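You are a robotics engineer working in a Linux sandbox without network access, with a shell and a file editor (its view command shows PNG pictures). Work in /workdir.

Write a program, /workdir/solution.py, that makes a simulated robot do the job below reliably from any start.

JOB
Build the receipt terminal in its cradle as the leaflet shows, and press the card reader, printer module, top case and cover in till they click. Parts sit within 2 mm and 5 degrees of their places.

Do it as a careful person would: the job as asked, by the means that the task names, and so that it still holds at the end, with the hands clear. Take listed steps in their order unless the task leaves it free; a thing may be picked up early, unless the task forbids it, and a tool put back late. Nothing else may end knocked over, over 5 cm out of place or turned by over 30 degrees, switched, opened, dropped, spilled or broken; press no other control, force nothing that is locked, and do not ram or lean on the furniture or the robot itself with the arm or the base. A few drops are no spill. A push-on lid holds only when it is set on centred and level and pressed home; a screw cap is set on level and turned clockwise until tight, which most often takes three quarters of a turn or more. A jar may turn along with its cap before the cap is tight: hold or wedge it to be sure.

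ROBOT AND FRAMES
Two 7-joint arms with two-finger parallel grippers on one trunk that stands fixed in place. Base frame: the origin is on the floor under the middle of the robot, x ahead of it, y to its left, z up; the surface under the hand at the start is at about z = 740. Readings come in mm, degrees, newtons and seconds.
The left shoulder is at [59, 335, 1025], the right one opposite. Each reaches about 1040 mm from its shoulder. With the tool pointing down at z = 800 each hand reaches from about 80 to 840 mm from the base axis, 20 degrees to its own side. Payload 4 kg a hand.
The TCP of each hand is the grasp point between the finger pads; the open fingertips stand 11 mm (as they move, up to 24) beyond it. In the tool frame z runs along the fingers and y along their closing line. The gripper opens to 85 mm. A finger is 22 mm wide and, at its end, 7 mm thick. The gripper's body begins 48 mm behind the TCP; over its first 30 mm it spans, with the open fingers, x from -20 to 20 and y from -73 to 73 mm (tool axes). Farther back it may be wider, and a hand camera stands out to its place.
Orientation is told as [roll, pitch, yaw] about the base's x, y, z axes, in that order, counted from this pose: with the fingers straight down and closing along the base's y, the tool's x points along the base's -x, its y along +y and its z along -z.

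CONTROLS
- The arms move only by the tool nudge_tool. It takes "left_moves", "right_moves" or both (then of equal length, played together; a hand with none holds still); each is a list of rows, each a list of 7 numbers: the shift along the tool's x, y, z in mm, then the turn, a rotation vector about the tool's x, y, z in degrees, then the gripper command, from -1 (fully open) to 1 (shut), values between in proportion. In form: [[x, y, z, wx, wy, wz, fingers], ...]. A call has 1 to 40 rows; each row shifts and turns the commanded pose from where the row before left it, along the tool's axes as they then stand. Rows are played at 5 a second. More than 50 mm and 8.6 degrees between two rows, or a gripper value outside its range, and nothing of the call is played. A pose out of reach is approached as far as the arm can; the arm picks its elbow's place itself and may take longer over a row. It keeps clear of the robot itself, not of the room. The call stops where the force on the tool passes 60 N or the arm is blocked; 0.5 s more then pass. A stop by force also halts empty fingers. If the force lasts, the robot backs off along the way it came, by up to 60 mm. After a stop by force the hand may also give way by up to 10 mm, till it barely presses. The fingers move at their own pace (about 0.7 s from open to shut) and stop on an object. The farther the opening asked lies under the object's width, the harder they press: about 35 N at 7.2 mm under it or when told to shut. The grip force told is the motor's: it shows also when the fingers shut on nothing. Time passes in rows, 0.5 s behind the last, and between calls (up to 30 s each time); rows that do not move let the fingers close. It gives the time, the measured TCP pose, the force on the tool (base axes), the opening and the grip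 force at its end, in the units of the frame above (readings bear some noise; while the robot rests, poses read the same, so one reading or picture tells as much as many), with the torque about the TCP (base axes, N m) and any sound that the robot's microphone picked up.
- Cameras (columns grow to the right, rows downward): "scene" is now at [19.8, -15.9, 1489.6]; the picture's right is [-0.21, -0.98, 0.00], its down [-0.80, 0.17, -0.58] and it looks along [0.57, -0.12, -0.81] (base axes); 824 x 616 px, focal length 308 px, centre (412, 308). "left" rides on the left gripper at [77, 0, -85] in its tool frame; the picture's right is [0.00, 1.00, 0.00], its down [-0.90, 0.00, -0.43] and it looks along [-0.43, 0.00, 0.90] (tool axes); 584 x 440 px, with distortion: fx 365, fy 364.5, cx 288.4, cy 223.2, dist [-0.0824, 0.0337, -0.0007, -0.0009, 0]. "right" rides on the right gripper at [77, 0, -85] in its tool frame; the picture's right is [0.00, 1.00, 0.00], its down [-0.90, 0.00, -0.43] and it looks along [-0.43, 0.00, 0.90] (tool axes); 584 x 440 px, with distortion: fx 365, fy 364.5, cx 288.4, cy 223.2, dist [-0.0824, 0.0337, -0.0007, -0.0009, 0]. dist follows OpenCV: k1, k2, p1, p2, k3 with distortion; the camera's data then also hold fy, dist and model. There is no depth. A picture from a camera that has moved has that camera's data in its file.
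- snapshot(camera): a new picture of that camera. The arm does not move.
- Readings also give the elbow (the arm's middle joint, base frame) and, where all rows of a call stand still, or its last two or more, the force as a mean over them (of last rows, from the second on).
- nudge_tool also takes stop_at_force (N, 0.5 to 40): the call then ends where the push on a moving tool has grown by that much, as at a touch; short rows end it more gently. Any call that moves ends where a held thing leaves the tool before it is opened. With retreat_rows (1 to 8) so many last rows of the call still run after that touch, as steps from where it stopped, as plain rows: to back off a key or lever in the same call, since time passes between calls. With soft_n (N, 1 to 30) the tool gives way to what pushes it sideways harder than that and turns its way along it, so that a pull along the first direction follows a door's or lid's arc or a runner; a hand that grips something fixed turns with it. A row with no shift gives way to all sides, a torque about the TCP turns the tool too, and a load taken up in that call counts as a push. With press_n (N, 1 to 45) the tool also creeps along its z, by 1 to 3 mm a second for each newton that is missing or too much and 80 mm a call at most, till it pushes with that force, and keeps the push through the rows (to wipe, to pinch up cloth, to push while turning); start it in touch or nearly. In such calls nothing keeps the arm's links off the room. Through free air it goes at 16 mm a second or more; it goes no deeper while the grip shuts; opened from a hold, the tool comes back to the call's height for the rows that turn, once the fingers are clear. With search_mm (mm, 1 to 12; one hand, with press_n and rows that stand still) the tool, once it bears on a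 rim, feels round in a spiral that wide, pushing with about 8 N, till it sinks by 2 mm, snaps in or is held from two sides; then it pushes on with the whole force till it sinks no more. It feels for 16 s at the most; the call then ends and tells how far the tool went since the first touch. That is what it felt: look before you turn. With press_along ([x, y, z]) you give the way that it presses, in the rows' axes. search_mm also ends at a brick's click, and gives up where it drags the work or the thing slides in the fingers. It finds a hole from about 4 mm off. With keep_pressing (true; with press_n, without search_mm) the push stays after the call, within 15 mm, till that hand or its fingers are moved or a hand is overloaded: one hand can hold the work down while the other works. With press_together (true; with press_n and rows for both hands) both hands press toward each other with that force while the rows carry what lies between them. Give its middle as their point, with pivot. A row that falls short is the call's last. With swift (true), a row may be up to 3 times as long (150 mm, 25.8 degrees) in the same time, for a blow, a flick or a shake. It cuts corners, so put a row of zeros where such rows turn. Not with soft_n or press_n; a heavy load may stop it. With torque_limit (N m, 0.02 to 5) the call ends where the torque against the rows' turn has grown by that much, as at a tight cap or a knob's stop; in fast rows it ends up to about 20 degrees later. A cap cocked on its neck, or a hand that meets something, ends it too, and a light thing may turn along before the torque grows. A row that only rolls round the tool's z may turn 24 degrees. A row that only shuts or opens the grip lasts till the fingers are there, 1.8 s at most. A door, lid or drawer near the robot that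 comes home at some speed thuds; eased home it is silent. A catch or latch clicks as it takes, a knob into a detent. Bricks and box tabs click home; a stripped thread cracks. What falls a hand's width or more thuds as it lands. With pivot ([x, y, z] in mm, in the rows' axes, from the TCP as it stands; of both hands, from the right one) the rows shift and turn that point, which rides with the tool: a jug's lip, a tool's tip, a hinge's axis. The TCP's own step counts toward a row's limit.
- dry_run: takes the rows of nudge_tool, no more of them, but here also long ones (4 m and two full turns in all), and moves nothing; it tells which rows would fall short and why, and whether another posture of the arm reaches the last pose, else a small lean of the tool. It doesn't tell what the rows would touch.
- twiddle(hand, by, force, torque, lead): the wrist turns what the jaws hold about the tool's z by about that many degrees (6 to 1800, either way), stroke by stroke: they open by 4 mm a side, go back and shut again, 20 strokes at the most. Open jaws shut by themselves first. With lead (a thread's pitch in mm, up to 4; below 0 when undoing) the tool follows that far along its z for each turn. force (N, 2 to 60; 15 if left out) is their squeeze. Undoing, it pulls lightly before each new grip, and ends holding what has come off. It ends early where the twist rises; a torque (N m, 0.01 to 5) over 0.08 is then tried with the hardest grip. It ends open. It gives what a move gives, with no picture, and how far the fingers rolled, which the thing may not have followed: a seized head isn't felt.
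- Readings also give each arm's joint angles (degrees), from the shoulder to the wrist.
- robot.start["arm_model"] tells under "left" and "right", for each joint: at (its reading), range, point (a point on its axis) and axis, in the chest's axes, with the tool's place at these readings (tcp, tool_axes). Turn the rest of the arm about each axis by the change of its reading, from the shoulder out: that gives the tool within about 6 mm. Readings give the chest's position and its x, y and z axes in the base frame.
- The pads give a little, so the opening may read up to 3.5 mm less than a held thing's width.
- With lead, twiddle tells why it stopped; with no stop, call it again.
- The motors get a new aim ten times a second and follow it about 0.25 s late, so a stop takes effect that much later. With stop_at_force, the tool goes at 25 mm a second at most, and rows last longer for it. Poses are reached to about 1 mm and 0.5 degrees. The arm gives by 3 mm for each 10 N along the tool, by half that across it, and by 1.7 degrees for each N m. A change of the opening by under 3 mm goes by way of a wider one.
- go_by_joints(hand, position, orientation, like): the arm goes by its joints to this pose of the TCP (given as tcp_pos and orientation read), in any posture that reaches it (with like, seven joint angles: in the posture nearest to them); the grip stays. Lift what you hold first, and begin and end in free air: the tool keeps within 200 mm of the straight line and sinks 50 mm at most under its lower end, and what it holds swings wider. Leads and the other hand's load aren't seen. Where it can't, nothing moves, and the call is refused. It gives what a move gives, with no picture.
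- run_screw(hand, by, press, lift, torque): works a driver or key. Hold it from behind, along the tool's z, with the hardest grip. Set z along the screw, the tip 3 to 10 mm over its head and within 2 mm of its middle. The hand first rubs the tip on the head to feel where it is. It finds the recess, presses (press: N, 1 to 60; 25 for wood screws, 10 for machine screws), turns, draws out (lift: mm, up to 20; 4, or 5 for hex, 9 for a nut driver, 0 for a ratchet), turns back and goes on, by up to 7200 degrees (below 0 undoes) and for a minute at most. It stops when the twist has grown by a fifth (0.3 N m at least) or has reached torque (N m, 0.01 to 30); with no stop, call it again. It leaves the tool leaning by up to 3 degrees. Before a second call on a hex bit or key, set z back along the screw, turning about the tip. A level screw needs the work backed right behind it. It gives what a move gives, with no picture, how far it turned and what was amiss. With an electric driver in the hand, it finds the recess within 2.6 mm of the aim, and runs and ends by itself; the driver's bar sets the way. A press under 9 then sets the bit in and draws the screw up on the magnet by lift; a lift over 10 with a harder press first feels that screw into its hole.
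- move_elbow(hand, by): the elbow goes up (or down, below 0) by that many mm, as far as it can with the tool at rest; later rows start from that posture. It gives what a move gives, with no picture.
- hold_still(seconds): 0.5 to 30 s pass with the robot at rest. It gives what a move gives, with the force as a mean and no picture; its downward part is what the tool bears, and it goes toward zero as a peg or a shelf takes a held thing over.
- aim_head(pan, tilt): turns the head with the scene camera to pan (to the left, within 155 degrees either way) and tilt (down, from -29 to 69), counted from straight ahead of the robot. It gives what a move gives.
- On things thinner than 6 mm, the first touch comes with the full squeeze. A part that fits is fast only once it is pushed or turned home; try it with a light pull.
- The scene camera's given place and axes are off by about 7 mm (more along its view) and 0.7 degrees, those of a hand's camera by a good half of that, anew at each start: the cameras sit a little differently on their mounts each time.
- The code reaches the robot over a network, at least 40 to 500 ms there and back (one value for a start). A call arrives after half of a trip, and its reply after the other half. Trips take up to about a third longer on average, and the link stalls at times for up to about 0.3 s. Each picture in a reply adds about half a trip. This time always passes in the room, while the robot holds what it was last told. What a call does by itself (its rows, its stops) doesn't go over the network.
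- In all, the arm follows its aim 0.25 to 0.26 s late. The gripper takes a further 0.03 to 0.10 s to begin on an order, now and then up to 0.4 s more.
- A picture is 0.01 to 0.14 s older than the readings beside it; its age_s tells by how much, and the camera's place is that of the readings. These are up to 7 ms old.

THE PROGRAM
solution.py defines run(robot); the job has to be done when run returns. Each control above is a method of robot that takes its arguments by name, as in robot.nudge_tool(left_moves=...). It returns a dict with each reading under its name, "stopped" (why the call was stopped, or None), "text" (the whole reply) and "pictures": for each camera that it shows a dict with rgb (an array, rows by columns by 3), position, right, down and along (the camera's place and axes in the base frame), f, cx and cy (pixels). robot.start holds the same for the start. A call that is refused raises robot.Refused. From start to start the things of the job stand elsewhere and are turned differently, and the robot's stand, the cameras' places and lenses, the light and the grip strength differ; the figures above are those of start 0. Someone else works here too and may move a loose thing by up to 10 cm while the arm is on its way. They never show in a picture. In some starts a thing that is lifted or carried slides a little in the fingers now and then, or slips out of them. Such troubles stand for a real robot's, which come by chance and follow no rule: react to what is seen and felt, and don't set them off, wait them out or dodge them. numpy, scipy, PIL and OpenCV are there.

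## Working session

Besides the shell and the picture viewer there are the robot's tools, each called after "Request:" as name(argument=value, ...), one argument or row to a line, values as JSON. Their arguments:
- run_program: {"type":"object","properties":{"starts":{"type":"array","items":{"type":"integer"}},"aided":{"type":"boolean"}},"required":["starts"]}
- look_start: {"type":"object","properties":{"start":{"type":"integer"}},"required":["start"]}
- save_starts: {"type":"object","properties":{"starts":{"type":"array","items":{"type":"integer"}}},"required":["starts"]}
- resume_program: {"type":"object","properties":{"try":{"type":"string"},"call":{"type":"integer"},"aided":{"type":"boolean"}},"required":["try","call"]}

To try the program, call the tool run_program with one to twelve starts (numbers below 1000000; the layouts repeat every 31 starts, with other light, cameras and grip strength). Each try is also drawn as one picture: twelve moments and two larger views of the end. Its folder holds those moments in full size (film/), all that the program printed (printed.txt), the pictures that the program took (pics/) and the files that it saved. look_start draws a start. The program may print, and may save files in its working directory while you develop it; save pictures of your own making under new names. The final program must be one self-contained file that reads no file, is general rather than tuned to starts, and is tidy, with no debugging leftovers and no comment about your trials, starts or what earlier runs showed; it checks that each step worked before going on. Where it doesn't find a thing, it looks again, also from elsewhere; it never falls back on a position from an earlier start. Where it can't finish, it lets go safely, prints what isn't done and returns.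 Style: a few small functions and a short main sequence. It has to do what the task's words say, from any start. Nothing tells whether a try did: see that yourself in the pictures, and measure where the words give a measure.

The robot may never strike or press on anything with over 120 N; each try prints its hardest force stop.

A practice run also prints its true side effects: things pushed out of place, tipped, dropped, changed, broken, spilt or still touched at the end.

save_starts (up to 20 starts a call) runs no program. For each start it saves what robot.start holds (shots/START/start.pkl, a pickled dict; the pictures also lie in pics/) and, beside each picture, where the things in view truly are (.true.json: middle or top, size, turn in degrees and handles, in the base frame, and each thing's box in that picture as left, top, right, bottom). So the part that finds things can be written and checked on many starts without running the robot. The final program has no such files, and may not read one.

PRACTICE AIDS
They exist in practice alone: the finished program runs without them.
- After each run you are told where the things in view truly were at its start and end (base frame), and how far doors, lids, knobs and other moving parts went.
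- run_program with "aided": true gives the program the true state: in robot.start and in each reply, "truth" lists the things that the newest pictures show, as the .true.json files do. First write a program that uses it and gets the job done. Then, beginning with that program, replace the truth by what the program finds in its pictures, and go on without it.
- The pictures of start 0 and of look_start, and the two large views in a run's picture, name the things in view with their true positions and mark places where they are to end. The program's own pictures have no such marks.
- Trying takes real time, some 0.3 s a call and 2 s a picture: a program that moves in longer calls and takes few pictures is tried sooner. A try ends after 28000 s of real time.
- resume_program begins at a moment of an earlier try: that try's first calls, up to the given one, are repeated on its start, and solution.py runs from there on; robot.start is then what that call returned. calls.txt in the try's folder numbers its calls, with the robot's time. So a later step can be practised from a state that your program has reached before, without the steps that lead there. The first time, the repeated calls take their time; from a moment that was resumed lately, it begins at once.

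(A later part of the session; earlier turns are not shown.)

Request:
run_program(
  starts=[75,76,77,78,80,82],
)

```text
start 75: the program ran to its end; ended at 1645 s after 757 calls; force stops 0; side effects: none; picture: runs/030_start75/film.png
truly, at the start (base frame, mm): green battery middle [487.0, 99.0, 749.0], turned 21.0 degrees; main board middle [618.0, 147.0, 757.0], turned -69.0 degrees; keypad middle [456.0, -15.0, 746.0], turned -124.0 degrees; display middle [618.0, -175.0, 745.0], turned -111.0 degrees; small paper roll middle [841.0, 211.0, 755.0], turned 23.0 degrees; card reader middle [593.0, 247.0, 745.0], turned 70.0 degrees; terminal printer module middle [742.0, 113.0, 756.0], turned 7.0 degrees; top case middle [657.0, -339.0, 756.0], turned 141.0 degrees; printer cover middle [760.0, -172.0, 757.0], turned -81.0 degrees; bottom case middle [645.0, -40.0, 765.0], turned -90.0 degrees; board rest middle [618.0, 147.0, 747.0], turned 19.0 degrees; roll rest middle [750.0, 230.0, 744.0], turned 0.0 degrees
truly, at the end (base frame, mm): main board middle [609.0, -39.0, 773.0], turned -90.0 degrees; keypad middle [577.0, -39.0, 782.0], turned -90.0 degrees; display middle [634.0, -90.0, 771.0], turned -95.0 degrees; small paper roll middle [841.0, 211.0, 755.0], turned 23.0 degrees; card reader middle [567.0, -39.0, 756.0], turned -90.0 degrees; terminal printer module middle [714.0, -40.0, 767.0], turned -90.0 degrees; top case middle [657.0, -339.0, 756.0], turned 141.0 degrees; printer cover middle [760.0, -172.0, 757.0], turned -81.0 degrees; module nest middle [605.0, -575.0, 750.0], turned -86.0 degrees; board rest middle [618.0, 147.0, 747.0], turned 19.0 degrees; bare printer module middle [728.0, -620.0, 756.0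], turned 82.0 degrees
Starting again: dropped on purpose.
Starting again: dropped on purpose.
Starting again: dropped on purpose.
Starting again: the main board is not in the fingers.
Starting again: the right hand did not get to its place (stopped in row 1 (right hand): the held thing left the tool; the commanded pose is now the measured one).
Starting again: the printer module is not where it was.
Starting again: dropped on purpose.
Starting again: dropped on purpose.
Starting again: the keypad has slipped out.
Starting again: dropped on purpose.
Stopped: the display is not to be seen. Not done: display, top case, paper roll, cover.

start 76: the program ran to its end; ended at 667 s after 310 calls; force stops 0; side effects: none; picture: runs/030_start76/film.png
truly, at the start (base frame, mm): green battery middle [588.0, 350.0, 749.0], turned 121.0 degrees; main board middle [625.0, 243.0, 757.0], turned -81.0 degrees; keypad middle [461.0, 69.0, 746.0], turned -81.0 degrees; display middle [501.0, -140.0, 745.0], turned 73.0 degrees; small paper roll middle [764.0, 209.0, 755.0], turned -6.0 degrees; card reader middle [483.0, 183.0, 745.0], turned -68.0 degrees; terminal printer module middle [669.0, 119.0, 756.0], turned -141.0 degrees; top case middle [514.0, -266.0, 756.0], turned 68.0 degrees; printer cover middle [661.0, -135.0, 757.0], turned -108.0 degrees; bottom case middle [645.0, 10.0, 765.0], turned -90.0 degrees; board rest middle [625.0, 243.0, 747.0], turned 7.0 degrees; roll rest middle [750.0, 280.0, 744.0], turned 0.0 degrees; terminal leaflet middle [928.0, 32.0, 873.0], turned -90.0 degrees
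truly, at the end (base frame, mm): green battery middle [588.0, 350.0, 749.0], turned 121.0 degrees; main board middle [625.0, 243.0, 757.0], turned -81.0 degrees; keypad middle [461.0, 69.0, 746.0], turned -81.0 degrees; display middle [501.0, -140.0, 745.0], turned 73.0 degrees; small paper roll middle [764.0, 209.0, 755.0], turned -6.0 degrees; card reader middle [393.0, -28.0, 760.0], turned 121.0 degrees; terminal printer module middle [669.0, 119.0, 756.0], turned -141.0 degrees; top case middle [514.0, -266.0, 756.0], turned 68.0 degrees; printer cover middle [661.0, -135.0, 757.0], turned -108.0 degrees; module nest middle [605.0, -525.0, 750.0], turned -86.0 degrees; bare printer module middle [728.0, -570.0, 756.0], turned 82.0 degrees; roll rest middle [750.0, 280.0, 744.0], turned 0.0 degrees
Starting again: the card reader is not in the fingers.
Starting again: dropped on purpose.
Stopped: the card reader is not to be seen. Not done: card reader, battery, main board, printer module, keypad, display, top case, paper roll, cover.

start 77: the program ran to its end; ended at 2523 s after 1010 calls; force stops 0; side effects: none; picture: runs/030_start77/film.png
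truly, at the start (base frame, mm): green battery middle [369.0, -20.0, 749.0], turned -26.0 degrees; main board middle [458.0, 142.0, 757.0], turned -94.0 degrees; keypad middle [535.0, -175.0, 746.0], turned -147.0 degrees; display middle [646.0, 150.0, 745.0], turned 88.0 degrees; small paper roll middle [520.0, 347.0, 755.0], turned -57.0 degrees; card reader middle [529.0, 247.0, 745.0], turned -73.0 degrees; terminal printer module middle [745.0, 186.0, 756.0], turned -95.0 degrees; top case middle [432.0, -314.0, 756.0], turned -123.0 degrees; printer cover middle [678.0, -125.0, 757.0], turned -159.0 degrees; bottom case middle [595.0, 10.0, 765.0], turned -90.0 degrees; roll rest middle [700.0, 280.0, 744.0], turned 0.0 degrees; module nest middle [555.0, -525.0, 750.0], turned -86.0 degrees; pink display cloth middle [845.0, -310.0, 759.0]
truly, at the end (base frame, mm): keypad middle [527.0, 11.0, 782.0], turned -91.0 degrees; display middle [591.0, 11.0, 781.0], turned 90.0 degrees; top case middle [559.0, 11.0, 786.0], turned -90.0 degrees; printer cover middle [664.0, 11.0, 788.0], turned -90.0 degrees; module nest middle [555.0, -525.0, 750.0], turned -86.0 degrees; bare printer module middle [678.0, -570.0, 756.0], turned 82.0 degrees; board rest middle [459.0, 142.0, 747.0], turned -6.0 degrees; roll rest middle [700.0, 280.0, 744.0], turned 0.0 degrees
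Starting again: dropped on purpose.
Starting again: dropped on purpose.
Starting again: dropped on purpose.
Starting again: dropped on purpose.
Starting again: dropped on purpose.
Starting again: dropped on purpose.
Starting again: dropped on purpose.
Starting again: dropped on purpose.
Starting again: dropped on purpose.
The terminal is built.

start 78: the program ran to its end; ended at 438 s after 224 calls; force stops 0; side effects: none; picture: runs/030_start78/film.png
truly, at the start (base frame, mm): green battery middle [713.0, 69.0, 749.0], turned -103.0 degrees; main board middle [517.0, 116.0, 757.0], turned -58.0 degrees; keypad middle [388.0, -137.0, 746.0], turned -172.0 degrees; display middle [581.0, -171.0, 745.0], turned -141.0 degrees; small paper roll middle [682.0, 130.0, 755.0], turned 6.0 degrees; card reader middle [637.0, 192.0, 745.0], turned 117.0 degrees; terminal printer module middle [804.0, 235.0, 756.0], turned 74.0 degrees; top case middle [662.0, -322.0, 756.0], turned 118.0 degrees; printer cover middle [695.0, -171.0, 757.0], turned -79.0 degrees; bottom case middle [595.0, -40.0, 765.0], turned -90.0 degrees; roll rest middle [700.0, 230.0, 744.0], turned 0.0 degrees
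truly, at the end (base frame, mm): green battery middle [713.0, 69.0, 749.0], turned -103.0 degrees; main board middle [517.0, 116.0, 757.0], turned -58.0 degrees; keypad middle [388.0, -137.0, 746.0], turned -172.0 degrees; display middle [581.0, -171.0, 745.0], turned -141.0 degrees; small paper roll middle [682.0, 130.0, 755.0], turned 6.0 degrees; card reader middle [405.0, 2.0, 754.0], turned -31.0 degrees; terminal printer module middle [804.0, 235.0, 756.0], turned 74.0 degrees; top case middle [662.0, -322.0, 756.0], turned 118.0 degrees; printer cover middle [695.0, -171.0, 757.0], turned -79.0 degrees; module nest middle [555.0, -575.0, 750.0], turned -86.0 degrees; bare printer module middle [678.0, -620.0, 756.0], turned 82.0 degrees; roll rest middle [701.0, 230.0, 744.0], turned 1.0 degrees
Starting again: dropped on purpose.
Starting again: the card reader does not lie in the fingers as it should.
Stopped: the card reader is out of reach. Not done: card reader, battery, main board, printer module, keypad, display, top case, paper roll, cover.

start 80: the program ran to its end; ended at 684 s after 329 calls; force stops 0; side effects: none; picture: runs/030_start80/film.png
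truly, at the start (base frame, mm): green battery middle [529.0, 94.0, 749.0], turned 123.0 degrees; main board middle [565.0, 175.0, 757.0], turned -88.0 degrees; keypad middle [422.0, -166.0, 746.0], turned -39.0 degrees; display middle [558.0, -186.0, 745.0], turned -131.0 degrees; small paper roll middle [530.0, 308.0, 755.0], turned -147.0 degrees; card reader middle [368.0, -38.0, 745.0], turned 74.0 degrees; terminal printer module middle [718.0, 140.0, 756.0], turned -157.0 degrees; top case middle [511.0, -345.0, 756.0], turned -79.0 degrees; printer cover middle [683.0, -269.0, 757.0], turned 120.0 degrees; board rest middle [565.0, 175.0, 747.0], turned 0.0 degrees; roll rest middle [700.0, 230.0, 744.0], turned 0.0 degrees; bottom case middle [595.0, -40.0, 765.0], turned -90.0 degrees; yellow display cloth middle [815.0, 415.0, 754.0]
truly, at the end (base frame, mm): green battery middle [529.0, 94.0, 749.0], turned 123.0 degrees; main board middle [565.0, 175.0, 757.0], turned -88.0 degrees; keypad middle [422.0, -166.0, 746.0], turned -39.0 degrees; display middle [558.0, -186.0, 745.0], turned -131.0 degrees; small paper roll middle [530.0, 308.0, 755.0], turned -147.0 degrees; card reader middle [514.0, -36.0, 759.0], turned 67.0 degrees; terminal printer module middle [718.0, 140.0, 756.0], turned -157.0 degrees; top case middle [511.0, -345.0, 756.0], turned -79.0 degrees; printer cover middle [683.0, -269.0, 757.0], turned 120.0 degrees; module nest middle [555.0, -575.0, 750.0], turned -86.0 degrees; bare printer module middle [678.0, -620.0, 756.0], turned 82.0 degrees; roll rest middle [700.0, 233.0, 744.0], turned -1.0 degrees
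Starting again: dropped on purpose.
Starting again: the card reader is not in the fingers.
Starting again: the card reader is not in the fingers.
Starting again: the left hand did not get to its place (stopped in row 3 (left hand): the held thing left the tool; the commanded pose is now the measured one).
Stopped: the card reader is not to be seen. Not done: card reader, battery, main board, printer module, keypad, display, top case, paper roll, cover.

start 82: the program ran to its end; ended at 2599 s after 1184 calls; force stops 0; side effects: none; picture: runs/030_start82/film.png
truly, at the start (base frame, mm): green battery middle [597.0, 308.0, 749.0], turned -73.0 degrees; main board middle [581.0, 133.0, 757.0], turned -73.0 degrees; keypad middle [569.0, -129.0, 746.0], turned 173.0 degrees; display middle [709.0, -132.0, 745.0], turned -100.0 degrees; small paper roll middle [696.0, 356.0, 755.0], turned 36.0 degrees; card reader middle [531.0, -16.0, 745.0], turned 99.0 degrees; terminal printer module middle [708.0, 215.0, 756.0], turned 171.0 degrees; top case middle [631.0, -305.0, 756.0], turned -79.0 degrees; printer cover middle [806.0, -156.0, 757.0], turned -79.0 degrees; bottom case middle [695.0, 10.0, 765.0], turned -90.0 degrees; board rest middle [581.0, 133.0, 747.0], turned 15.0 degrees
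truly, at the end (base frame, mm): keypad middle [628.0, 11.0, 782.0], turned -90.0 degrees; display middle [692.0, 11.0, 781.0], turned 90.0 degrees; small paper roll middle [772.0, 12.0, 783.0], turned 95.0 degrees; terminal printer module middle [765.0, 11.0, 767.0], turned -90.0 degrees; top case middle [660.0, 11.0, 786.0], turned -90.0 degrees; printer cover middle [806.0, -156.0, 757.0], turned -79.0 degrees; module nest middle [655.0, -525.0, 750.0], turned -86.0 degrees; board rest middle [581.0, 133.0, 747.0], turned 15.0 degrees
Starting again: dropped on purpose.
Starting again: dropped on purpose.
Starting again: dropped on purpose.
Starting again: dropped on purpose.
Starting again: dropped on purpose.
Starting again: dropped on purpose.
Starting again: dropped on purpose.
Starting again: dropped on purpose.
Starting again: the fingers met something at the paper roll.
Starting again: the fingers met something at the paper roll.
Starting again: the fingers met something at the paper roll.
Starting again: the fingers met something at the paper roll.
Starting again: the fingers met something at the paper roll.
Starting again: the fingers met something at the paper roll.
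Starting again: the fingers met something at the paper roll.
Starting again: the paper roll is not in the fingers.
Starting again: the fingers met something at the paper roll.
Starting again: the fingers met something at the paper roll.
Starting again: the fingers met something at the paper roll.
Stopped: the paper roll did not go in. Not done: paper roll, cover.
```

```bash
cd /workdir && wc -l dev/p*.py && cat dev/p1_geometry.py
```

```text
  252 dev/p1_geometry.py
  250 dev/p2_vision.py
  167 dev/p3_motion.py
  210 dev/p4_find.py
  347 dev/p5_work.py
  330 dev/p6_handle.py
 1556 total
"""Build the receipt terminal in its cradle.

Every part is known as a few convex solids. The hand cameras are calibrated on the cradle, the parts are
found by colour and measured by their edges, on the bench, in the fingers and in the case.
Units are mm, degrees and newtons. A pose is a 4 x 4 matrix. The axes of a part are those of the finished
terminal: x from the card slot to the printer, y to the left, z up from the part's underside.
"""
import contextlib
import functools
import itertools
from dataclasses import dataclass, field

import cv2
import numpy as np
from scipy.fft import irfft2, rfft2
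from scipy.ndimage import gaussian_filter1d
from scipy.optimize import least_squares
from scipy.spatial import ConvexHull
from scipy.spatial.transform import Rotation

# ---------------------------------------------------------------- poses


def pose(shift=(0, 0, 0), turn=(0, 0, 0)):
    """The pose with this shift and this rotation vector."""
    matrix = np.eye(4)
    matrix[:3, :3] = Rotation.from_rotvec(np.array(turn, float), degrees=True).as_matrix()
    matrix[:3, 3] = shift
    return matrix


def flat(x, y, z, yaw=0.0):
    return pose((x, y, z), (0, 0, yaw))


def bearing(yaw):
    return flat(0, 0, 0, yaw)[:3, 0]


def raised(matrix, by):
    return flat(0, 0, by) @ matrix


def inv(matrix):
    return np.linalg.inv(matrix)


def apply(matrix, points):
    return np.asarray(points, float) @ matrix[:3, :3].T + matrix[:3, 3]


def turn_of(matrix):
    return Rotation.from_matrix(matrix[:3, :3]).as_rotvec(degrees=True)


def yaw_of(matrix):
    return np.degrees(np.arctan2(matrix[1, 0], matrix[0, 0]))


def tilt_of(matrix):
    return np.degrees(np.arccos(np.clip(matrix[2, 2], -1, 1)))


def wrap(angle):
    return (angle + 180) % 360 - 180


def gap(a, b):
    """Distance and angle between two poses."""
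    return np.linalg.norm(a[:3, 3] - b[:3, 3]), np.linalg.norm(turn_of(inv(a) @ b))


def unit(vectors):
    return vectors / (np.linalg.norm(vectors, axis=-1, keepdims=True) + 1e-9)


# ---------------------------------------------------------------- shapes


def box(x, y, z, colour, bevel=0.0):
    """A box between these bounds, as (corners, colour); a bevel rounds its edges."""
    corners = np.array(list(itertools.product(x, y, z)), float)
    if bevel:
        inward = np.sign(corners.mean(0) - corners) * bevel
        steps = [(0, 1, 1), (1, 0, 1), (1, 1, 0), (.3, .3, 1), (.3, 1, .3), (1, .3, .3)]
        corners = np.vstack([corners + inward * step for step in steps])
    return corners, colour


def prism(axis, span, outline, colour):
    """A convex outline drawn out along one of the axes; the outline gives the other two coordinates."""
    return np.vstack([np.insert(np.array(outline, float), axis, end, axis=1) for end in span]), colour


def rod(axis, span, middle, radius, colour, sides=12):
    angles = np.arange(sides) * 2 * np.pi / sides
    return prism(axis, span, np.add(middle, np.multiply(radius, np.c_[np.cos(angles), np.sin(angles)])), colour)


def mirrored(axis, *solids):
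    """The solids and their mirror images along this axis."""
    flip = np.where(np.arange(3) == axis, -1, 1)
    return [*solids, *((corners * flip, colour) for corners, colour in solids)]


class Shape:
    """Convex solids, with their face planes, points sampled along their edges, and the usual height of their top."""

    def __init__(self, *solids):
        self.solids, self.starts = solids, []
        planes, colours, samples = [], [], []
        for corners, colour in solids:
            hull = ConvexHull(corners)
            faces = np.unique(hull.equations.round(4) + 0.0, axis=0)
            self.starts.append(len(planes))
            planes.extend(faces)
            colours.append(colour)
            samples.extend(self.edge_samples(hull))
        self.planes, self.colours = np.array(planes), np.array(colours, float)
        self.points, self.tangents, self.left, self.right = np.transpose(samples, (1, 0, 2))
        self.corners = np.vstack([corners for corners, _ in solids])
        self.low, self.high = self.corners.min(0), self.corners.max(0)
        self.middle, self.size = (self.low + self.high) / 2, self.high - self.low
        above = np.stack(np.meshgrid(*np.linspace(self.low, self.high, 20).T[:2], 1000), -1).reshape(-1, 3)
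        depth = self.cast(above, np.tile((0, 0, -1.0), (len(above), 1)))[0]
        self.top = 1000 - np.percentile(depth[depth < np.inf], 35)

    @staticmethod
    def edge_samples(hull, spacing=2.5):
        for face, (triangle, neighbours) in enumerate(zip(hull.simplices, hull.neighbors)):
            for k, other in enumerate(neighbours):
                left, right = hull.equations[face, :3], hull.equations[other, :3]
                if other > face and left @ right < 0.9999:
                    a, b = hull.points[np.delete(triangle, k)]
                    count = int(np.linalg.norm(b - a) / spacing + 0.3)
                    for i in range(count):
                        yield a + (b - a) * (i + 0.75) / (count + 0.5), unit(b - a), left, right

    def cast(self, origins, directions):
        """Depth, solid and face normal where each ray first meets the shape (depth inf for a miss)."""
        slope = directions @ self.planes[:, :3].T
        slope[slope == 0] = 1e-9
        depth = -(origins @ self.planes[:, :3].T + self.planes[:, 3]) / slope
        entering = np.where(slope < 0, depth, -np.inf)
        enter = np.maximum.reduceat(entering, self.starts, axis=1)
        leave = np.minimum.reduceat(np.where(slope > 0, depth, np.inf), self.starts, axis=1)
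        enter[(enter > leave) | (enter < 0)] = np.inf
        nearest = enter.min(1)
        face = (entering == nearest[:, None]).argmax(1)
        return nearest, enter.argmin(1), self.planes[face, :3]

    def lowest(self, where):
        return apply(where, self.corners)[:, 2].min()

    def laid(self, turn):
        """The pose in which the shape, turned by this rotation vector, stands on the ground over the origin."""
        turned = pose(turn=turn) @ pose(-self.middle)
        return raised(turned, -self.lowest(turned))

    def clearance(self, points):
        """About how far the nearest of these points stays outside the shape."""
        return np.maximum.reduceat(points @ self.planes[:, :3].T + self.planes[:, 3], self.starts, axis=1).min()


TEAL, BROWN, GREY, LIGHT = (62, 132, 140), (160, 102, 60), (135, 137, 140), (170, 172, 175)
WHITE, STEEL, BLACK, GLASS = (235, 232, 222), (195, 196, 198), (38, 38, 42), (72, 86, 98)
RED, YELLOW, GREEN, BLUE = (215, 70, 60), (225, 195, 60), (60, 160, 85), (66, 106, 175)
ORANGE, OLIVE, LAMINATE, HOLE = (225, 145, 65), (140, 130, 50), (62, 78, 72), (50, 70, 72)
CHARCOAL, SHADOW = (58, 58, 62), (25, 40, 60)

BENCH = Shape(box((-3000, 3000), (-3000, 3000), (-10, 0), TEAL))
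LEAFLET = Shape(prism(1, (-210, 210), ((198, 0), (324, 266), (390, 0)), WHITE))
WALL = Shape(box((393, 400), (-500, 500), (0, 300), LIGHT))
NEST = Shape(
    box((-120, 120), (-57.9, 57.9), (0, 7.8), BROWN),
    *mirrored(1, *mirrored(0, box((70, 115.8), (44.4, 54), (8, 18.5), BROWN),
                           box((106.5, 115.8), (31.5, 44.4), (8, 18.5), BROWN))))
CASE = Shape(
    box((-103, 103), (-41, 41), (8, 11), GREY),
    *mirrored(0, box((102.5, 104.8), (-39, 39), (10, 30), LIGHT)),
    *(box((x - 1, x + 1), (-12, 12), (11, 16.5), GREY) for x in (-51.6, 19.7)),
    *mirrored(1, box((-102, 102), (40.4, 43), (10, 30), LIGHT),
              *(box((x - 5, x + 5), (24, 28.5), (11, 30), LIGHT) for x in (-68, -3)),
              *(box((x - 5, x + 5), (28.5, 40.2), (11, 34.7), LIGHT) for x in (-68, -3)),
              *(rod(2, (34.7, 42), (x, 34), 1.6, LIGHT, 6) for x in (-68, -3)),
              box((-99.3, -95.8), (23, 28), (11, 30), LIGHT), box((-43, 13), (19.7, 22), (11, 16.5), GREY),
              box((27.8, 30.4), (17, 28), (11, 34), LIGHT), box((38.5, 42), (30, 39.5), (11, 30), LIGHT)))
CRADLE = Shape(*NEST.solids, *CASE.solids)
BOARD_REST = Shape(box((-25, 25), (-18, 18), (-14, 0), BLACK))
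READER = Shape(
    box((-8, 13), (-20, 20), (0.4, 9.5), GREY),
    box((-7.7, 13), (-20, 20), (9.5, 9.7), STEEL),
    box((13, 14), (-20, 20), (0.4, 9.5), BLACK),
    box((-14, 14), (-20, 20), (0, 0.4), CHARCOAL),
    box((-14, -8), (-20, 20), (0.4, 9.7), ORANGE),
    box((-14.1, -14), (-17, 17), (4.3, 5.8), BLACK))
BATTERY = Shape(
    box((-34, 34), (-19, 19), (0, 18), GREEN, bevel=4),
    box((-22.1, 22.1), (-12.1, 12.1), (18, 18.2), WHITE),
    box((-16, -6.5), (-8.7, 8.7), (18.2, 18.3), GREY))
BOARD = Shape(
    box((-63, 63), (-28, 28), (0, 3), LAMINATE),
    box((-51.8, -8), (-22.8, 14.8), (3, 6), STEEL),
    box((-2.5, 10), (-22, 0), (3, 5), STEEL),
    box((16.4, 32.5), (-18, -1), (3, 7), WHITE),
    box((12.5, 34), (2.5, 20), (3, 5), OLIVE),
    box((-55.5, -46.5), (19.5, 26.5), (3, 6), STEEL),
    box((53, 62), (14.5, 26.5), (3, 5), STEEL),
    box((-62, -56), (-24, 23), (3, 6), BLACK),
    rod(2, (3, 6.4), (49.5, -12), 11, YELLOW),
    rod(2, (6.4, 6.5), (49.5, -12), 6, STEEL))
PRINTER = Shape(
    box((-26, -7.7), (-31, 31), (11, 26.8), BLACK),
    box((26.5, 28.8), (-31, 31), (16, 26.8), BLACK),
    prism(1, (-31, 31), ((-11, 11), (-7, 11), (3, 3.5), (14, 3.5), (14, 1), (-7, 1)), BLACK),
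    prism(1, (-31, 31), ((14, 1), (14, 3.5), (26.5, 16), (28.8, 16), (23.5, 5.5)), BLACK),
    box((-25.7, -20.8), (-28, 28), (26.8, 31.3), STEEL),
    *mirrored(1, box((-25, -11.5), (28.7, 31), (29.5, 31.5), GREY),
              box((-24.5, -14.5), (33, 35.5), (12, 23), BLACK), box((12, 22), (33, 35.5), (18, 26.5), BLACK),
              prism(1, (31, 33), ((-26.5, 11), (-26.5, 28.5), (-24, 31.5), (-9.5, 31.5), (-6.5, 28), (-9, 11)), BLACK),
              prism(1, (31, 33), ((-12, 11), (-9, 28), (29.4, 28), (29.4, 16), (24, 5), (15, 0), (-9, 0)), BLACK),
              prism(1, (31, 33), ((10, 28), (12.5, 31.5), (24.5, 31.5), (28.5, 28)), BLACK)),
    box((-22, -13.5), (33, 36), (25, 31), WHITE),
    rod(1, (33, 34.2), (6, 13.3), (11, 7.3), YELLOW),
    rod(1, (-37, -35.5), (-20, 18), 4.8, WHITE),
    rod(1, (-36, -33), (-13, 25.7), 3.6, WHITE),
    box((-29.5, -26), (-20.5, -14), (19.5, 25), WHITE),
    box((-26.8, -26), (-7.5, 3.3), (15, 24), BROWN),
    box((-27.5, -26), (14, 25), (16.5, 24), STEEL))
KEYPAD = Shape(
    box((-30, 30), (-38, 38), (0, 4.2), WHITE),
    *mirrored(1, rod(2, (4.2, 4.3), (0, 34), 2.4, HOLE, 6)),
    box((-15, 25.7), (-26.6, 26.6), (4.2, 13), BLACK),
    box((-25, -15), (-26, 26), (4.2, 11), BLACK),
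    *(box((-25.7, -16.3), (y - 8.2, y + 8.2), (4.2, 13), colour)
      for y, colour in ((18.4, RED), (0, YELLOW), (-18.4, GREEN))))
DISPLAY = Shape(
    box((-28, 28), (-38, 38), (0, 5.1), STEEL),
    *mirrored(1, rod(2, (5.1, 5.2), (0, 34), 2.4, HOLE, 6)),
    box((-21.6, 21.6), (-26.8, 26.8), (5.1, 9.5), BLACK),
    box((-18.5, 18.5), (-23.9, 23.9), (9.5, 10), GLASS))
TOP_CASE = Shape(
    *mirrored(0, box((62, 69.5), (-43, 43), (0, 16.2), BLUE, bevel=2.5), box((61.6, 62), (-36, 36), (0, 14), SHADOW)),
    *(box(x, (-30, 30), (14, 16.2), BLUE) for x in ((-65, -59.9), (-4.7, 10), (55.4, 65))),
    *mirrored(1, box((-69.5, 69.5), (36, 43), (0, 16.2), BLUE, bevel=2.5), box((-65, 65), (28, 39), (14, 16.2), BLUE),
              box((-62, 62), (35.6, 36), (0, 14), SHADOW),
              prism(1, (35, 39), ((-55, 16), (-37, 31.2), (4, 31.2), (6, 16)), BLUE)))
ROLL = Shape(rod(1, (-28.5, 28.5), (0, 15), 15, WHITE, 32), rod(1, (-28.6, 28.6), (0, 15), 5.5, BLACK))
COVER = Shape(
    box((-35.5, 35.5), (-43, 43), (0, 24.6), WHITE, bevel=3),
    box((-27.2, -24.2), (-30, 30), (24.6, 24.7), BLACK),
    box((-6, 6), (-16, 16), (24.6, 35), WHITE, bevel=1.5))
```

```bash
cd /workdir && cat dev/p2_vision.py dev/p3_motion.py
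```

```text
def tip_reach(width):
    """How far the fingertips stand beyond the tool point at this opening."""
    return np.interp(width, (0, 10, 25.5, 40.6, 55, 70.7, 85), (23.9, 24.1, 23.9, 22.3, 19.8, 16.0, 10.5))


@functools.cache
def finger_shape(width):
    """The fingers and their links in the tool's axes, drawn a little stout."""
    y, z = width / 2, tip_reach(width)
    return Shape(*mirrored(1, box((-12.5, 12.5), (y - 0.7, y + 9), (z - 40, z + 1), BLACK),
                           prism(0, (-8, 8), np.add((y, z), ((7, 0), (14, -10), (16, -42), (7, -42))), BLACK),
                           box((-15, 15), (y + 1, y + 22), (z - 80, z - 40), BLACK),
                           box((-15, 15), (y + 15, y + 52), (z - 90, z - 48), BLACK)))


# ---------------------------------------------------------------- seeing


class Picture:
    """A camera picture; correction is the camera's true pose in the axes of the reported one."""

    def __init__(self, data, correction=np.eye(4), fingers=()):
        self.rgb = cv2.GaussianBlur(data["rgb"].astype(np.float32), (0, 0), 0.7)
        self.reported = np.eye(4)
        self.reported[:3, :3] = Rotation.from_matrix(np.c_[data["right"], data["down"], data["along"]]).as_matrix()
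        self.reported[:3, 3] = data["position"]
        self.pose = self.reported @ correction
        self.lens = np.array([[data["f"], 0, data["cx"]], [0, data.get("fy", data["f"]), data["cy"]], [0, 0, 1.0]])
        self.dist = np.array(data.get("dist", np.zeros(5)), float)
        self.fingers = list(fingers)

    def project(self, points):
        local = apply(inv(self.pose), points)
        x, y = np.moveaxis(np.clip(local[..., :2] / np.maximum(local[..., 2:], 1), -2, 2), -1, 0)
        k1, k2, p1, p2, k3 = self.dist
        r2 = x * x + y * y
        radial = 1 + r2 * (k1 + r2 * (k2 + r2 * k3))
        bent = np.stack([x * radial + 2 * p1 * x * y + p2 * (r2 + 2 * x * x),
                         y * radial + 2 * p2 * x * y + p1 * (r2 + 2 * y * y)], -1)
        return bent * np.diag(self.lens)[:2] + self.lens[:2, 2]

    def rays(self, pixels):
        straight = cv2.undistortPoints(np.array(pixels, float).reshape(-1, 1, 2), self.lens, self.dist)[:, 0]
        return unit(np.c_[straight, np.ones(len(straight))] @ self.pose[:3, :3].T)

    def holds(self, pixels, margin=4):
        return np.all((pixels > margin) & (pixels < np.array(self.rgb.shape[1::-1]) - 1 - margin), axis=-1)

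    def grid(self, step, first=0):
        return np.stack(np.meshgrid(*(np.arange(first, size, step) for size in self.rgb.shape[1::-1])), -1)

    def clear(self):
        """The share of each pixel that the fingers leave free."""
        grid = self.grid(4, 2)
        free = render(self.fingers, self.pose[:3, 3], self.rays(grid))[2].reshape(grid.shape[:2]) < 0
        return cv2.resize(cv2.erode(free.astype(np.float32), np.ones((3, 3))), self.rgb.shape[1::-1])

    def shows(self, pixels):
        """Which of a two-dimensional array of pixels lie in the picture, clear of the fingers."""
        return cv2.remap(self.clear, pixels.astype(np.float32), None, cv2.INTER_LINEAR) > 0.9

    def sample(self, pixels):
        """Colours at a two-dimensional array of pixels."""
        return cv2.remap(self.rgb, pixels.astype(np.float32), None, cv2.INTER_LINEAR, borderMode=cv2.BORDER_REPLICATE)


def render(scene, origins, directions):
    """Colour, depth and index of the thing that each ray meets; scene is a list of (shape, pose)."""
    colour, depth = np.zeros((len(directions), 3)), np.full(len(directions), np.inf)
    index = np.full(len(directions), -1)
    for k, (shape, where) in enumerate(scene):
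        starts = np.broadcast_to(apply(inv(where), origins), directions.shape)
        local = directions @ where[:3, :3]
        radius = np.linalg.norm(shape.high - shape.middle)
        near = np.flatnonzero(np.linalg.norm(np.cross(shape.middle - starts, local), axis=1) < radius)
        hit, solid, normal = shape.cast(starts[near], local[near])
        first = hit < depth[near]
        shade = 0.6 + 0.4 * normal[first] @ where[2, :3]
        near = near[first]
        colour[near], depth[near], index[near] = shape.colours[solid[first]] * shade[:, None], hit[first], k
    return colour, depth, index


def from_above(scene, x, y):
    """The scene's colours and heights on the grid of these coordinates."""
    origins = np.stack(np.meshgrid(x, y, 2000, indexing="ij"), -1).reshape(-1, 3)
    colour, depth, _ = render(scene, origins, np.tile((0, 0, -1.0), (len(origins), 1)))
    return colour.reshape(len(x), len(y), 3), 2000 - depth.reshape(len(x), len(y))


@dataclass
class Edges:
    """The visible edge points of a shape, and how strongly the picture steps near each."""
    points: np.ndarray
    pixels: np.ndarray
    normals: np.ndarray
    strength: np.ndarray

    @property
    def offsets(self):
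        """The offsets along the normals, in pixels, for which the strength is given."""
        return (np.arange(self.strength.shape[1]) - self.strength.shape[1] // 2) / 2

    def shifts(self, picture, where):
        """How far each point moves along its normal with the shape at this pose."""
        return np.sum((picture.project(apply(where, self.points)) - self.pixels) * self.normals, 1)

    def nearest_peak(self, around, within):
        """For each point the offset of the best step near the given one, and its strength."""
        window = np.exp(-0.5 * ((self.offsets - around[:, None]) / within) ** 2)
        peaks = (self.strength >= np.roll(self.strength, 1, 1)) & (self.strength > np.roll(self.strength, -1, 1))
        peaks[:, [0, -1]] = False
        merit = self.strength * window * peaks
        best, rows = merit.argmax(1).clip(1, len(self.offsets) - 2), np.arange(len(around))
        before, at, after = (self.strength[rows, best + k] for k in (-1, 0, 1))
        between = np.clip(0.5 * (before - after) / np.minimum(before - 2 * at + after, -1e-6), -0.5, 0.5)
        return self.offsets[best] + between * (self.offsets[1] - self.offsets[0]), at * (merit.max(1) > 0.02)

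    def matches(self):
        """The points, the pixels where the picture shows them, and the normals weighted by trust."""
        found, strength = self.nearest_peak(np.zeros(len(self.points)), 1.3)
        return self.points, self.pixels + found[:, None] * self.normals, self.normals * strength[:, None]


def find_edges(picture, shape, where, scene, reach):
    """Compare the picture with the edges that the shape would show there, up to reach pixels to each side."""
    eye = picture.pose[:3, 3]
    sight = apply(inv(where), eye) - shape.points
    left, right = np.sum(sight * shape.left, 1) > 0, np.sum(sight * shape.right, 1) > 0
    sharp = np.sum(shape.left * shape.right, 1) < 0.6
    pixels = picture.project(apply(where, shape.points))
    in_shadow = (np.abs(shape.points[:, 2]) <= 0.5) & (tilt_of(where) < 45)
    keep = ((left != right) | (left & sharp)) & picture.holds(pixels) & ~in_shadow
    if not keep.any():
        return None
    points, pixels = shape.points[keep], pixels[keep]
    along = unit(picture.project(apply(where, points + shape.tangents[keep])) - pixels)
    normals = along[:, ::-1] * (-1, 1)
    everything = [(shape, where), *scene, *picture.fingers]
    probes = np.vstack([pixels, pixels + 1.2 * normals, pixels - 1.2 * normals])
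    colour, depth, index = (np.stack(np.split(a, 3)) for a in render(everything, eye, picture.rays(probes)))
    step = colour[1] - colour[2]
    keep = ((depth[0] > np.linalg.norm(apply(where, points) - eye, axis=1) - 0.6) & (np.linalg.norm(step, axis=1) > 25)
            & np.all(index <= len(scene), axis=0))
    if keep.sum() < 8:
        return None
    points, pixels, along, normals, step = (a[keep] for a in (points, pixels, along, normals, step))
    offsets = np.arange(-reach - 2, reach + 2.1, 0.5)
    across = pixels[:, None] + offsets[:, None] * normals[:, None]
    profile = sum(picture.sample(across + k * along[:, None]) for k in (-2, -1, 0, 1, 2)) / 5
    slope = np.gradient(profile, 0.5, axis=1)
    agreeing = np.maximum(np.einsum("nsc,nc->ns", slope, unit(step)), 0)
    strength = 0.8 * agreeing + 0.2 * np.linalg.norm(slope, axis=2)
    return Edges(points, pixels, normals, strength / (strength + 12))


def moved(shape, where, change):
    """The pose after a shift and turn (six numbers) in the shape's own axes, about its middle."""
    return where @ pose(shape.middle + change[:3], change[3:]) @ pose(-shape.middle)


def best_change(edges, jacobian, blur):
    """The change, in units of its spread, that lays the most edge points on steps of the picture."""
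    random = np.random.default_rng(0)
    every = 1 + len(jacobian) // 400
    count, jacobian = jacobian.shape[1], jacobian[::every]
    elite, scatter = np.zeros((1, count)), 1.0
    for size in (3000, 1000, 600, 400):
        strength = gaussian_filter1d(edges.strength[::every], 2 * max(blur * scatter, 0.5), axis=1, mode="nearest")
        strength[:, [0, -1]] = 0
        trials = elite[np.arange(size) % len(elite)] + scatter * random.standard_normal((size, count))
        trials[:len(elite)] = elite
        index = np.rint((trials @ jacobian.T - edges.offsets[0]) * 2).astype(int).clip(0, len(edges.offsets) - 1)
        score = strength[np.arange(len(jacobian)), index].mean(1) - 0.002 * np.sum(trials ** 2, 1)
        elite, scatter = trials[np.argsort(-score)[:12]], scatter * 0.35
    return elite[0]


def fit(pictures, shape, where, scene, spread):
    """Fit the shape's pose to the pictures' edges; spread tells how far off each of its six numbers may be.

    Returns the pose and the share of its edges that the pictures bear out.
    """
    spread = np.multiply(spread, (1.0, 1, 1, 1, shape is not ROLL, 1))
    basis = np.diag(spread)[np.flatnonzero(spread)]
    total, support = np.zeros(len(basis)), 0.0
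    scale = pictures[0].lens[0, 0] / np.linalg.norm(apply(where, shape.middle) - pictures[0].pose[:3, 3])
    swing = scale * (max(spread[:3]) + np.radians(max(spread[3:])) * np.linalg.norm(shape.high - shape.middle) / 2)
    for reach in (int(min(5 + 3 * swing, 70)), 4, 4):
        here, *nudged = (moved(shape, where, (total + k) @ basis) for k in (0, *np.eye(len(basis)) / 100))
        seen = [(picture, edges) for picture in pictures if (edges := find_edges(picture, shape, here, scene, reach))]
        if not seen:
            return where, 0.0
        jacobian = 100 * np.hstack([[edges.shifts(picture, near) for near in nudged] for picture, edges in seen]).T
        edges = Edges(*map(np.concatenate, zip(*(vars(edges).values() for _, edges in seen))))
        change = best_change(edges, jacobian, swing / 5) if reach > 4 else np.zeros(len(basis))
        for within in (2.0, 1.3, 1.0, 1.0):
            found, strength = edges.nearest_peak(jacobian @ change, within)
            miss = found - jacobian @ change
            weighted = jacobian.T * strength / (1 + (miss / (0.6 * within)) ** 2)
            change += np.linalg.solve(weighted @ jacobian + np.eye(len(basis)), weighted @ miss - total - change)
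        total += change
        support = np.mean((strength > 0.25) & (np.abs(miss) < 1.2))
    return moved(shape, where, total @ basis), support


class Markings:
    """The fine pattern that a picture shows on a shape, kept to know it again."""

    def __init__(self, picture, shape, where):
        grid, eye = picture.grid(3), picture.pose[:3, 3]
        rays = picture.rays(grid)
        _, depth, index = render([(shape, where), *picture.fingers], eye, rays)
        inner = cv2.erode(np.uint8(index == 0).reshape(grid.shape[:2]), np.ones((5, 5))).ravel() > 0
        self.points = np.vstack([shape.middle, apply(inv(where), eye + rays[inner] * depth[inner, None])])
        self.pattern = self.read(picture, where)

    def read(self, picture, where):
        grey, pixels = np.log(picture.rgb.mean(2) + 20), np.float32(picture.project(apply(where, self.points))[None])
        return unit(cv2.remap(grey - cv2.GaussianBlur(grey, (0, 0), 2.5), pixels, None, cv2.INTER_LINEAR)[0])

    def match(self, picture, where):
        return self.pattern @ self.read(picture, where)


def calibrate(pictures, cradle):
    """The camera's correction and the cradle's pose that explain these pictures best, and the miss in pixels."""
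    scene = [(BENCH, cradle)]
    seen = [fit([picture], CRADLE, cradle, scene, (4, 4, 7, 0.3, 0.3, 1.5))[0] for picture in pictures]
    numbers = np.zeros(9)

    def unpack(numbers):
        return pose(numbers[:3], numbers[3:6]), cradle @ flat(*numbers[6:8], 0, numbers[8])

    def misses(numbers, matches):
        correction, where = unpack(numbers)
        for picture in pictures:
            picture.pose = picture.reported @ correction
        return np.concatenate([np.sum((picture.project(apply(where, points)) - pixels) * normals, 1)
                               for picture, (points, pixels, normals) in zip(pictures, matches)])

    for scale in (3.0, 0.3, 0.3):
        matches = [find_edges(picture, CRADLE, where, scene, 4).matches() for picture, where in zip(pictures, seen)]
        numbers = least_squares(misses, numbers, args=(matches,), loss="cauchy", f_scale=scale, max_nfev=15).x
        miss = np.median(np.abs(misses(numbers, matches)))
        seen = [unpack(numbers)[1]] * len(pictures)
    return *unpack(numbers), miss


# ---------------------------------------------------------------- moving

DOWN = np.diag([-1.0, 1, -1, 1])
CAMERA = np.array([[0, -0.9026, -0.4305, 77], [1, 0, 0, 0], [0, -0.4305, 0.9026, -85], [0, 0, 0, 1]])
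WRIST, ARM_REACH = 309.5, 718
POSTURE = [-18, 12, 0, 109, 0, 58, 158]


class Trouble(Exception):
    """A step did not work, and may be tried again."""


class Stuck(Exception):
    """The job cannot go on."""


def tool_pose(position, spin, lean=(0, 0, 0)):
    """The tool pointing down, spun about the vertical and then leant by a rotation vector."""
    return pose(position, lean) @ flat(0, 0, 0, spin) @ DOWN


def lean_of(tool):
    return unit(np.cross(tool[:3, 2], (0, 0, 1))) * tilt_of(tool @ DOWN)


class Hand:
    """One arm with its gripper and camera; aim is the pose that it was last told, tool the one that it reads."""

    def __init__(self, robot, side):
        self.robot, self.side, self.sign = robot, side, 1 if side == "left" else -1
        self.shoulder = np.array([59, 335 * self.sign, 1025])
        self.opening, self.correction, self.clicks, self.load = 85, np.eye(4), 0, None
        self.read(robot.start)
        self.aim = self.tool

    def read(self, reply):
        turn = Rotation.from_euler("xyz", reply[self.side + "_orientation"], degrees=True).as_rotvec(degrees=True)
        self.tool = pose(reply[self.side + "_tcp_pos"], turn) @ DOWN
        self.width, self.roll = reply[self.side + "_grip_width"], reply[self.side + "_joint angles"][6]
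        self.reply = reply
        self.listen(reply)

    def listen(self, reply):
        """Count the catches that take, less those that let go."""
        heard = str(reply.get("heard"))
        self.clicks += heard.count("snap") - heard.count("pop")

    def stretch(self, tool):
        """From the shoulder to the wrist."""
        return apply(tool, (0, 0, -WRIST)) - self.shoulder

    def spin_of(self, tool, roll=0):
        """The tool's spin, counted as the last joint has to follow it, and that joint's angle (near roll)."""
        stretch = self.stretch(tool)
        middle = np.degrees(np.arctan2(stretch[1], stretch[0])) + self.sign * (175 - roll)
        beyond = wrap(yaw_of(pose(turn=-lean_of(tool)) @ tool @ DOWN) - middle)
        return middle + beyond, roll - self.sign * beyond

    def reaches(self, tool):
        stretch = self.stretch(tool)
        return 330 < np.linalg.norm(stretch) < ARM_REACH and stretch[0] > 150 and abs(self.spin_of(tool)[1]) < 173

    def rows_to(self, targets, step):
        """Rows that lead from the aim through the targets."""
        poses, last = [self.aim], np.r_[self.aim[:3, 3], self.spin_of(self.aim, self.roll)[0], lean_of(self.aim)]
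        for target in targets:
            goal = np.r_[target[:3, 3], self.spin_of(target)[0], lean_of(target)]
            if abs(wrap(goal[3] - last[3])) < 10 and np.linalg.norm(goal[:3] - last[:3]) < 100:
                goal[3] = last[3] + wrap(goal[3] - last[3])
            count = 1 + int(max(np.linalg.norm(goal[:3] - last[:3]) / step, np.linalg.norm(goal[3:] - last[3:]) / 8))
            poses += [tool_pose(p[:3], p[3], p[4:]) for p in np.linspace(last, goal, count + 1)[1:]]
            last = goal
        steps = [inv(a) @ b for a, b in zip(poses, poses[1:])]
        return [[*map(float, (*step[:3, 3], *turn_of(step), 1 - self.opening / 42.5))] for step in steps]

    def play(self, rows, **options):
        """Play the rows; tells whether they ran to their end."""
        for first in range(0, len(rows), 40):
            self.read(self.robot.nudge_tool(**{self.side + "_moves": rows[first:first + 40]}, **options))
            if self.load and "left the tool" in str(self.reply["stopped"]):
                raise Trouble(f"the {self.load.part.name} has slipped out")
            if self.reply["stopped"]:
                return False
        return True

    def move(self, *targets, step=40):
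        """Go through free air."""
        for _ in range(2):
            done = self.play(self.rows_to(targets, step))
            miss, turn = gap(self.tool, targets[-1])
            if done and miss < 3 and turn < 1.5:
                self.aim = targets[-1]
                return
            self.aim, targets = self.tool, targets[-1:]
            if not done:
                break
        if miss > 6 or turn > 3:
            raise Trouble(f"the {self.side} hand did not get to its place ({self.reply['stopped']})")

    def creep(self, target, force=5, step=2):
        """Go slowly until something pushes back with this force; tells whether something did."""
        done = self.play(self.rows_to([target], step), stop_at_force=force)
        self.aim = target if done else self.tool
        return not done

    def settle(self):
        self.read(self.robot.hold_still(seconds=0.5))

    def trim(self, target, within):
        """Close in on a near target; each move misses by a little, and the shorter it is the less."""
        for _ in range(4):
            near = np.all(np.abs(self.tool[:3, 3] - target[:3, 3]) < (within, within, 0.6))
            if near and gap(self.tool, target)[1] < 1 or np.linalg.norm(self.reply[self.side + "_force"]) > 6:
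                break
            self.aim = self.tool
            self.move(target, step=5)
        self.aim = self.tool

    def push(self, depth):
        """Aim this far below where the tool stands and back; the arm's give makes a force of about 1.5 N a mm."""
        self.aim = self.tool
        deep = raised(self.aim, -depth)
        self.play(self.rows_to([deep, deep, self.aim], 2.5))
        self.aim = self.tool

    def grip(self, opening):
        self.opening = float(np.clip(opening, 0, 85))
        self.play([[0, 0, 0, 0, 0, 0, 1 - self.opening / 42.5]])

    def holds_something(self):
        return self.width > self.opening + 1.5

    def look(self):
        self.settle()
        reply = self.robot.snapshot(camera=self.side)
        self.listen(reply)
        data, self.aim = dict(reply["pictures"][self.side], position=(self.tool @ CAMERA)[:3, 3]), self.tool
        return Picture(data, self.correction, [(finger_shape(self.width), self.tool)])

    def viewpoint(self, point, distance, roll=140):
        """A pose, as upright as the arm's reach allows, from which the camera faces this point."""
        away = unit((point - self.shoulder) * (1, 1, 0))
        spin = np.degrees(np.arctan2(away[1], away[0])) + self.sign * (175 - roll)
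        for lean in range(0, 50, 3):
            tool = tool_pose((0, 0, 0), spin, lean * np.cross(away, (0, 0, 1)))
            tool[:3, 3] = point - apply(tool @ CAMERA, (0, 0, distance))
            if np.linalg.norm(self.stretch(tool)) < ARM_REACH - 10:
                break
        return tool

    def unwind(self):
        """Go by the joints to the hand's own side, into a posture that leaves every joint room to turn."""
        for x, y, z in ((400, 440, 980), (380, 340, 1050), (480, 400, 1000)):
            with contextlib.suppress(self.robot.Refused):
                self.read(self.robot.go_by_joints(hand=self.side, position=[x, y * self.sign, z],
                                                  orientation=[0, 0, 40 * self.sign], like=POSTURE))
                self.aim = self.tool
                return

    def park(self):
        """Rise and stand by at the hand's own side."""
        spin = self.sign * np.clip(self.sign * self.spin_of(self.aim, self.roll)[0], 40, 320)
        aside = tool_pose((400, 440 * self.sign, 960), spin)
        if gap(self.aim, aside)[0] > 10:
            self.move(raised(self.aim, max(0, 850 - self.aim[2, 3])), aside)
```

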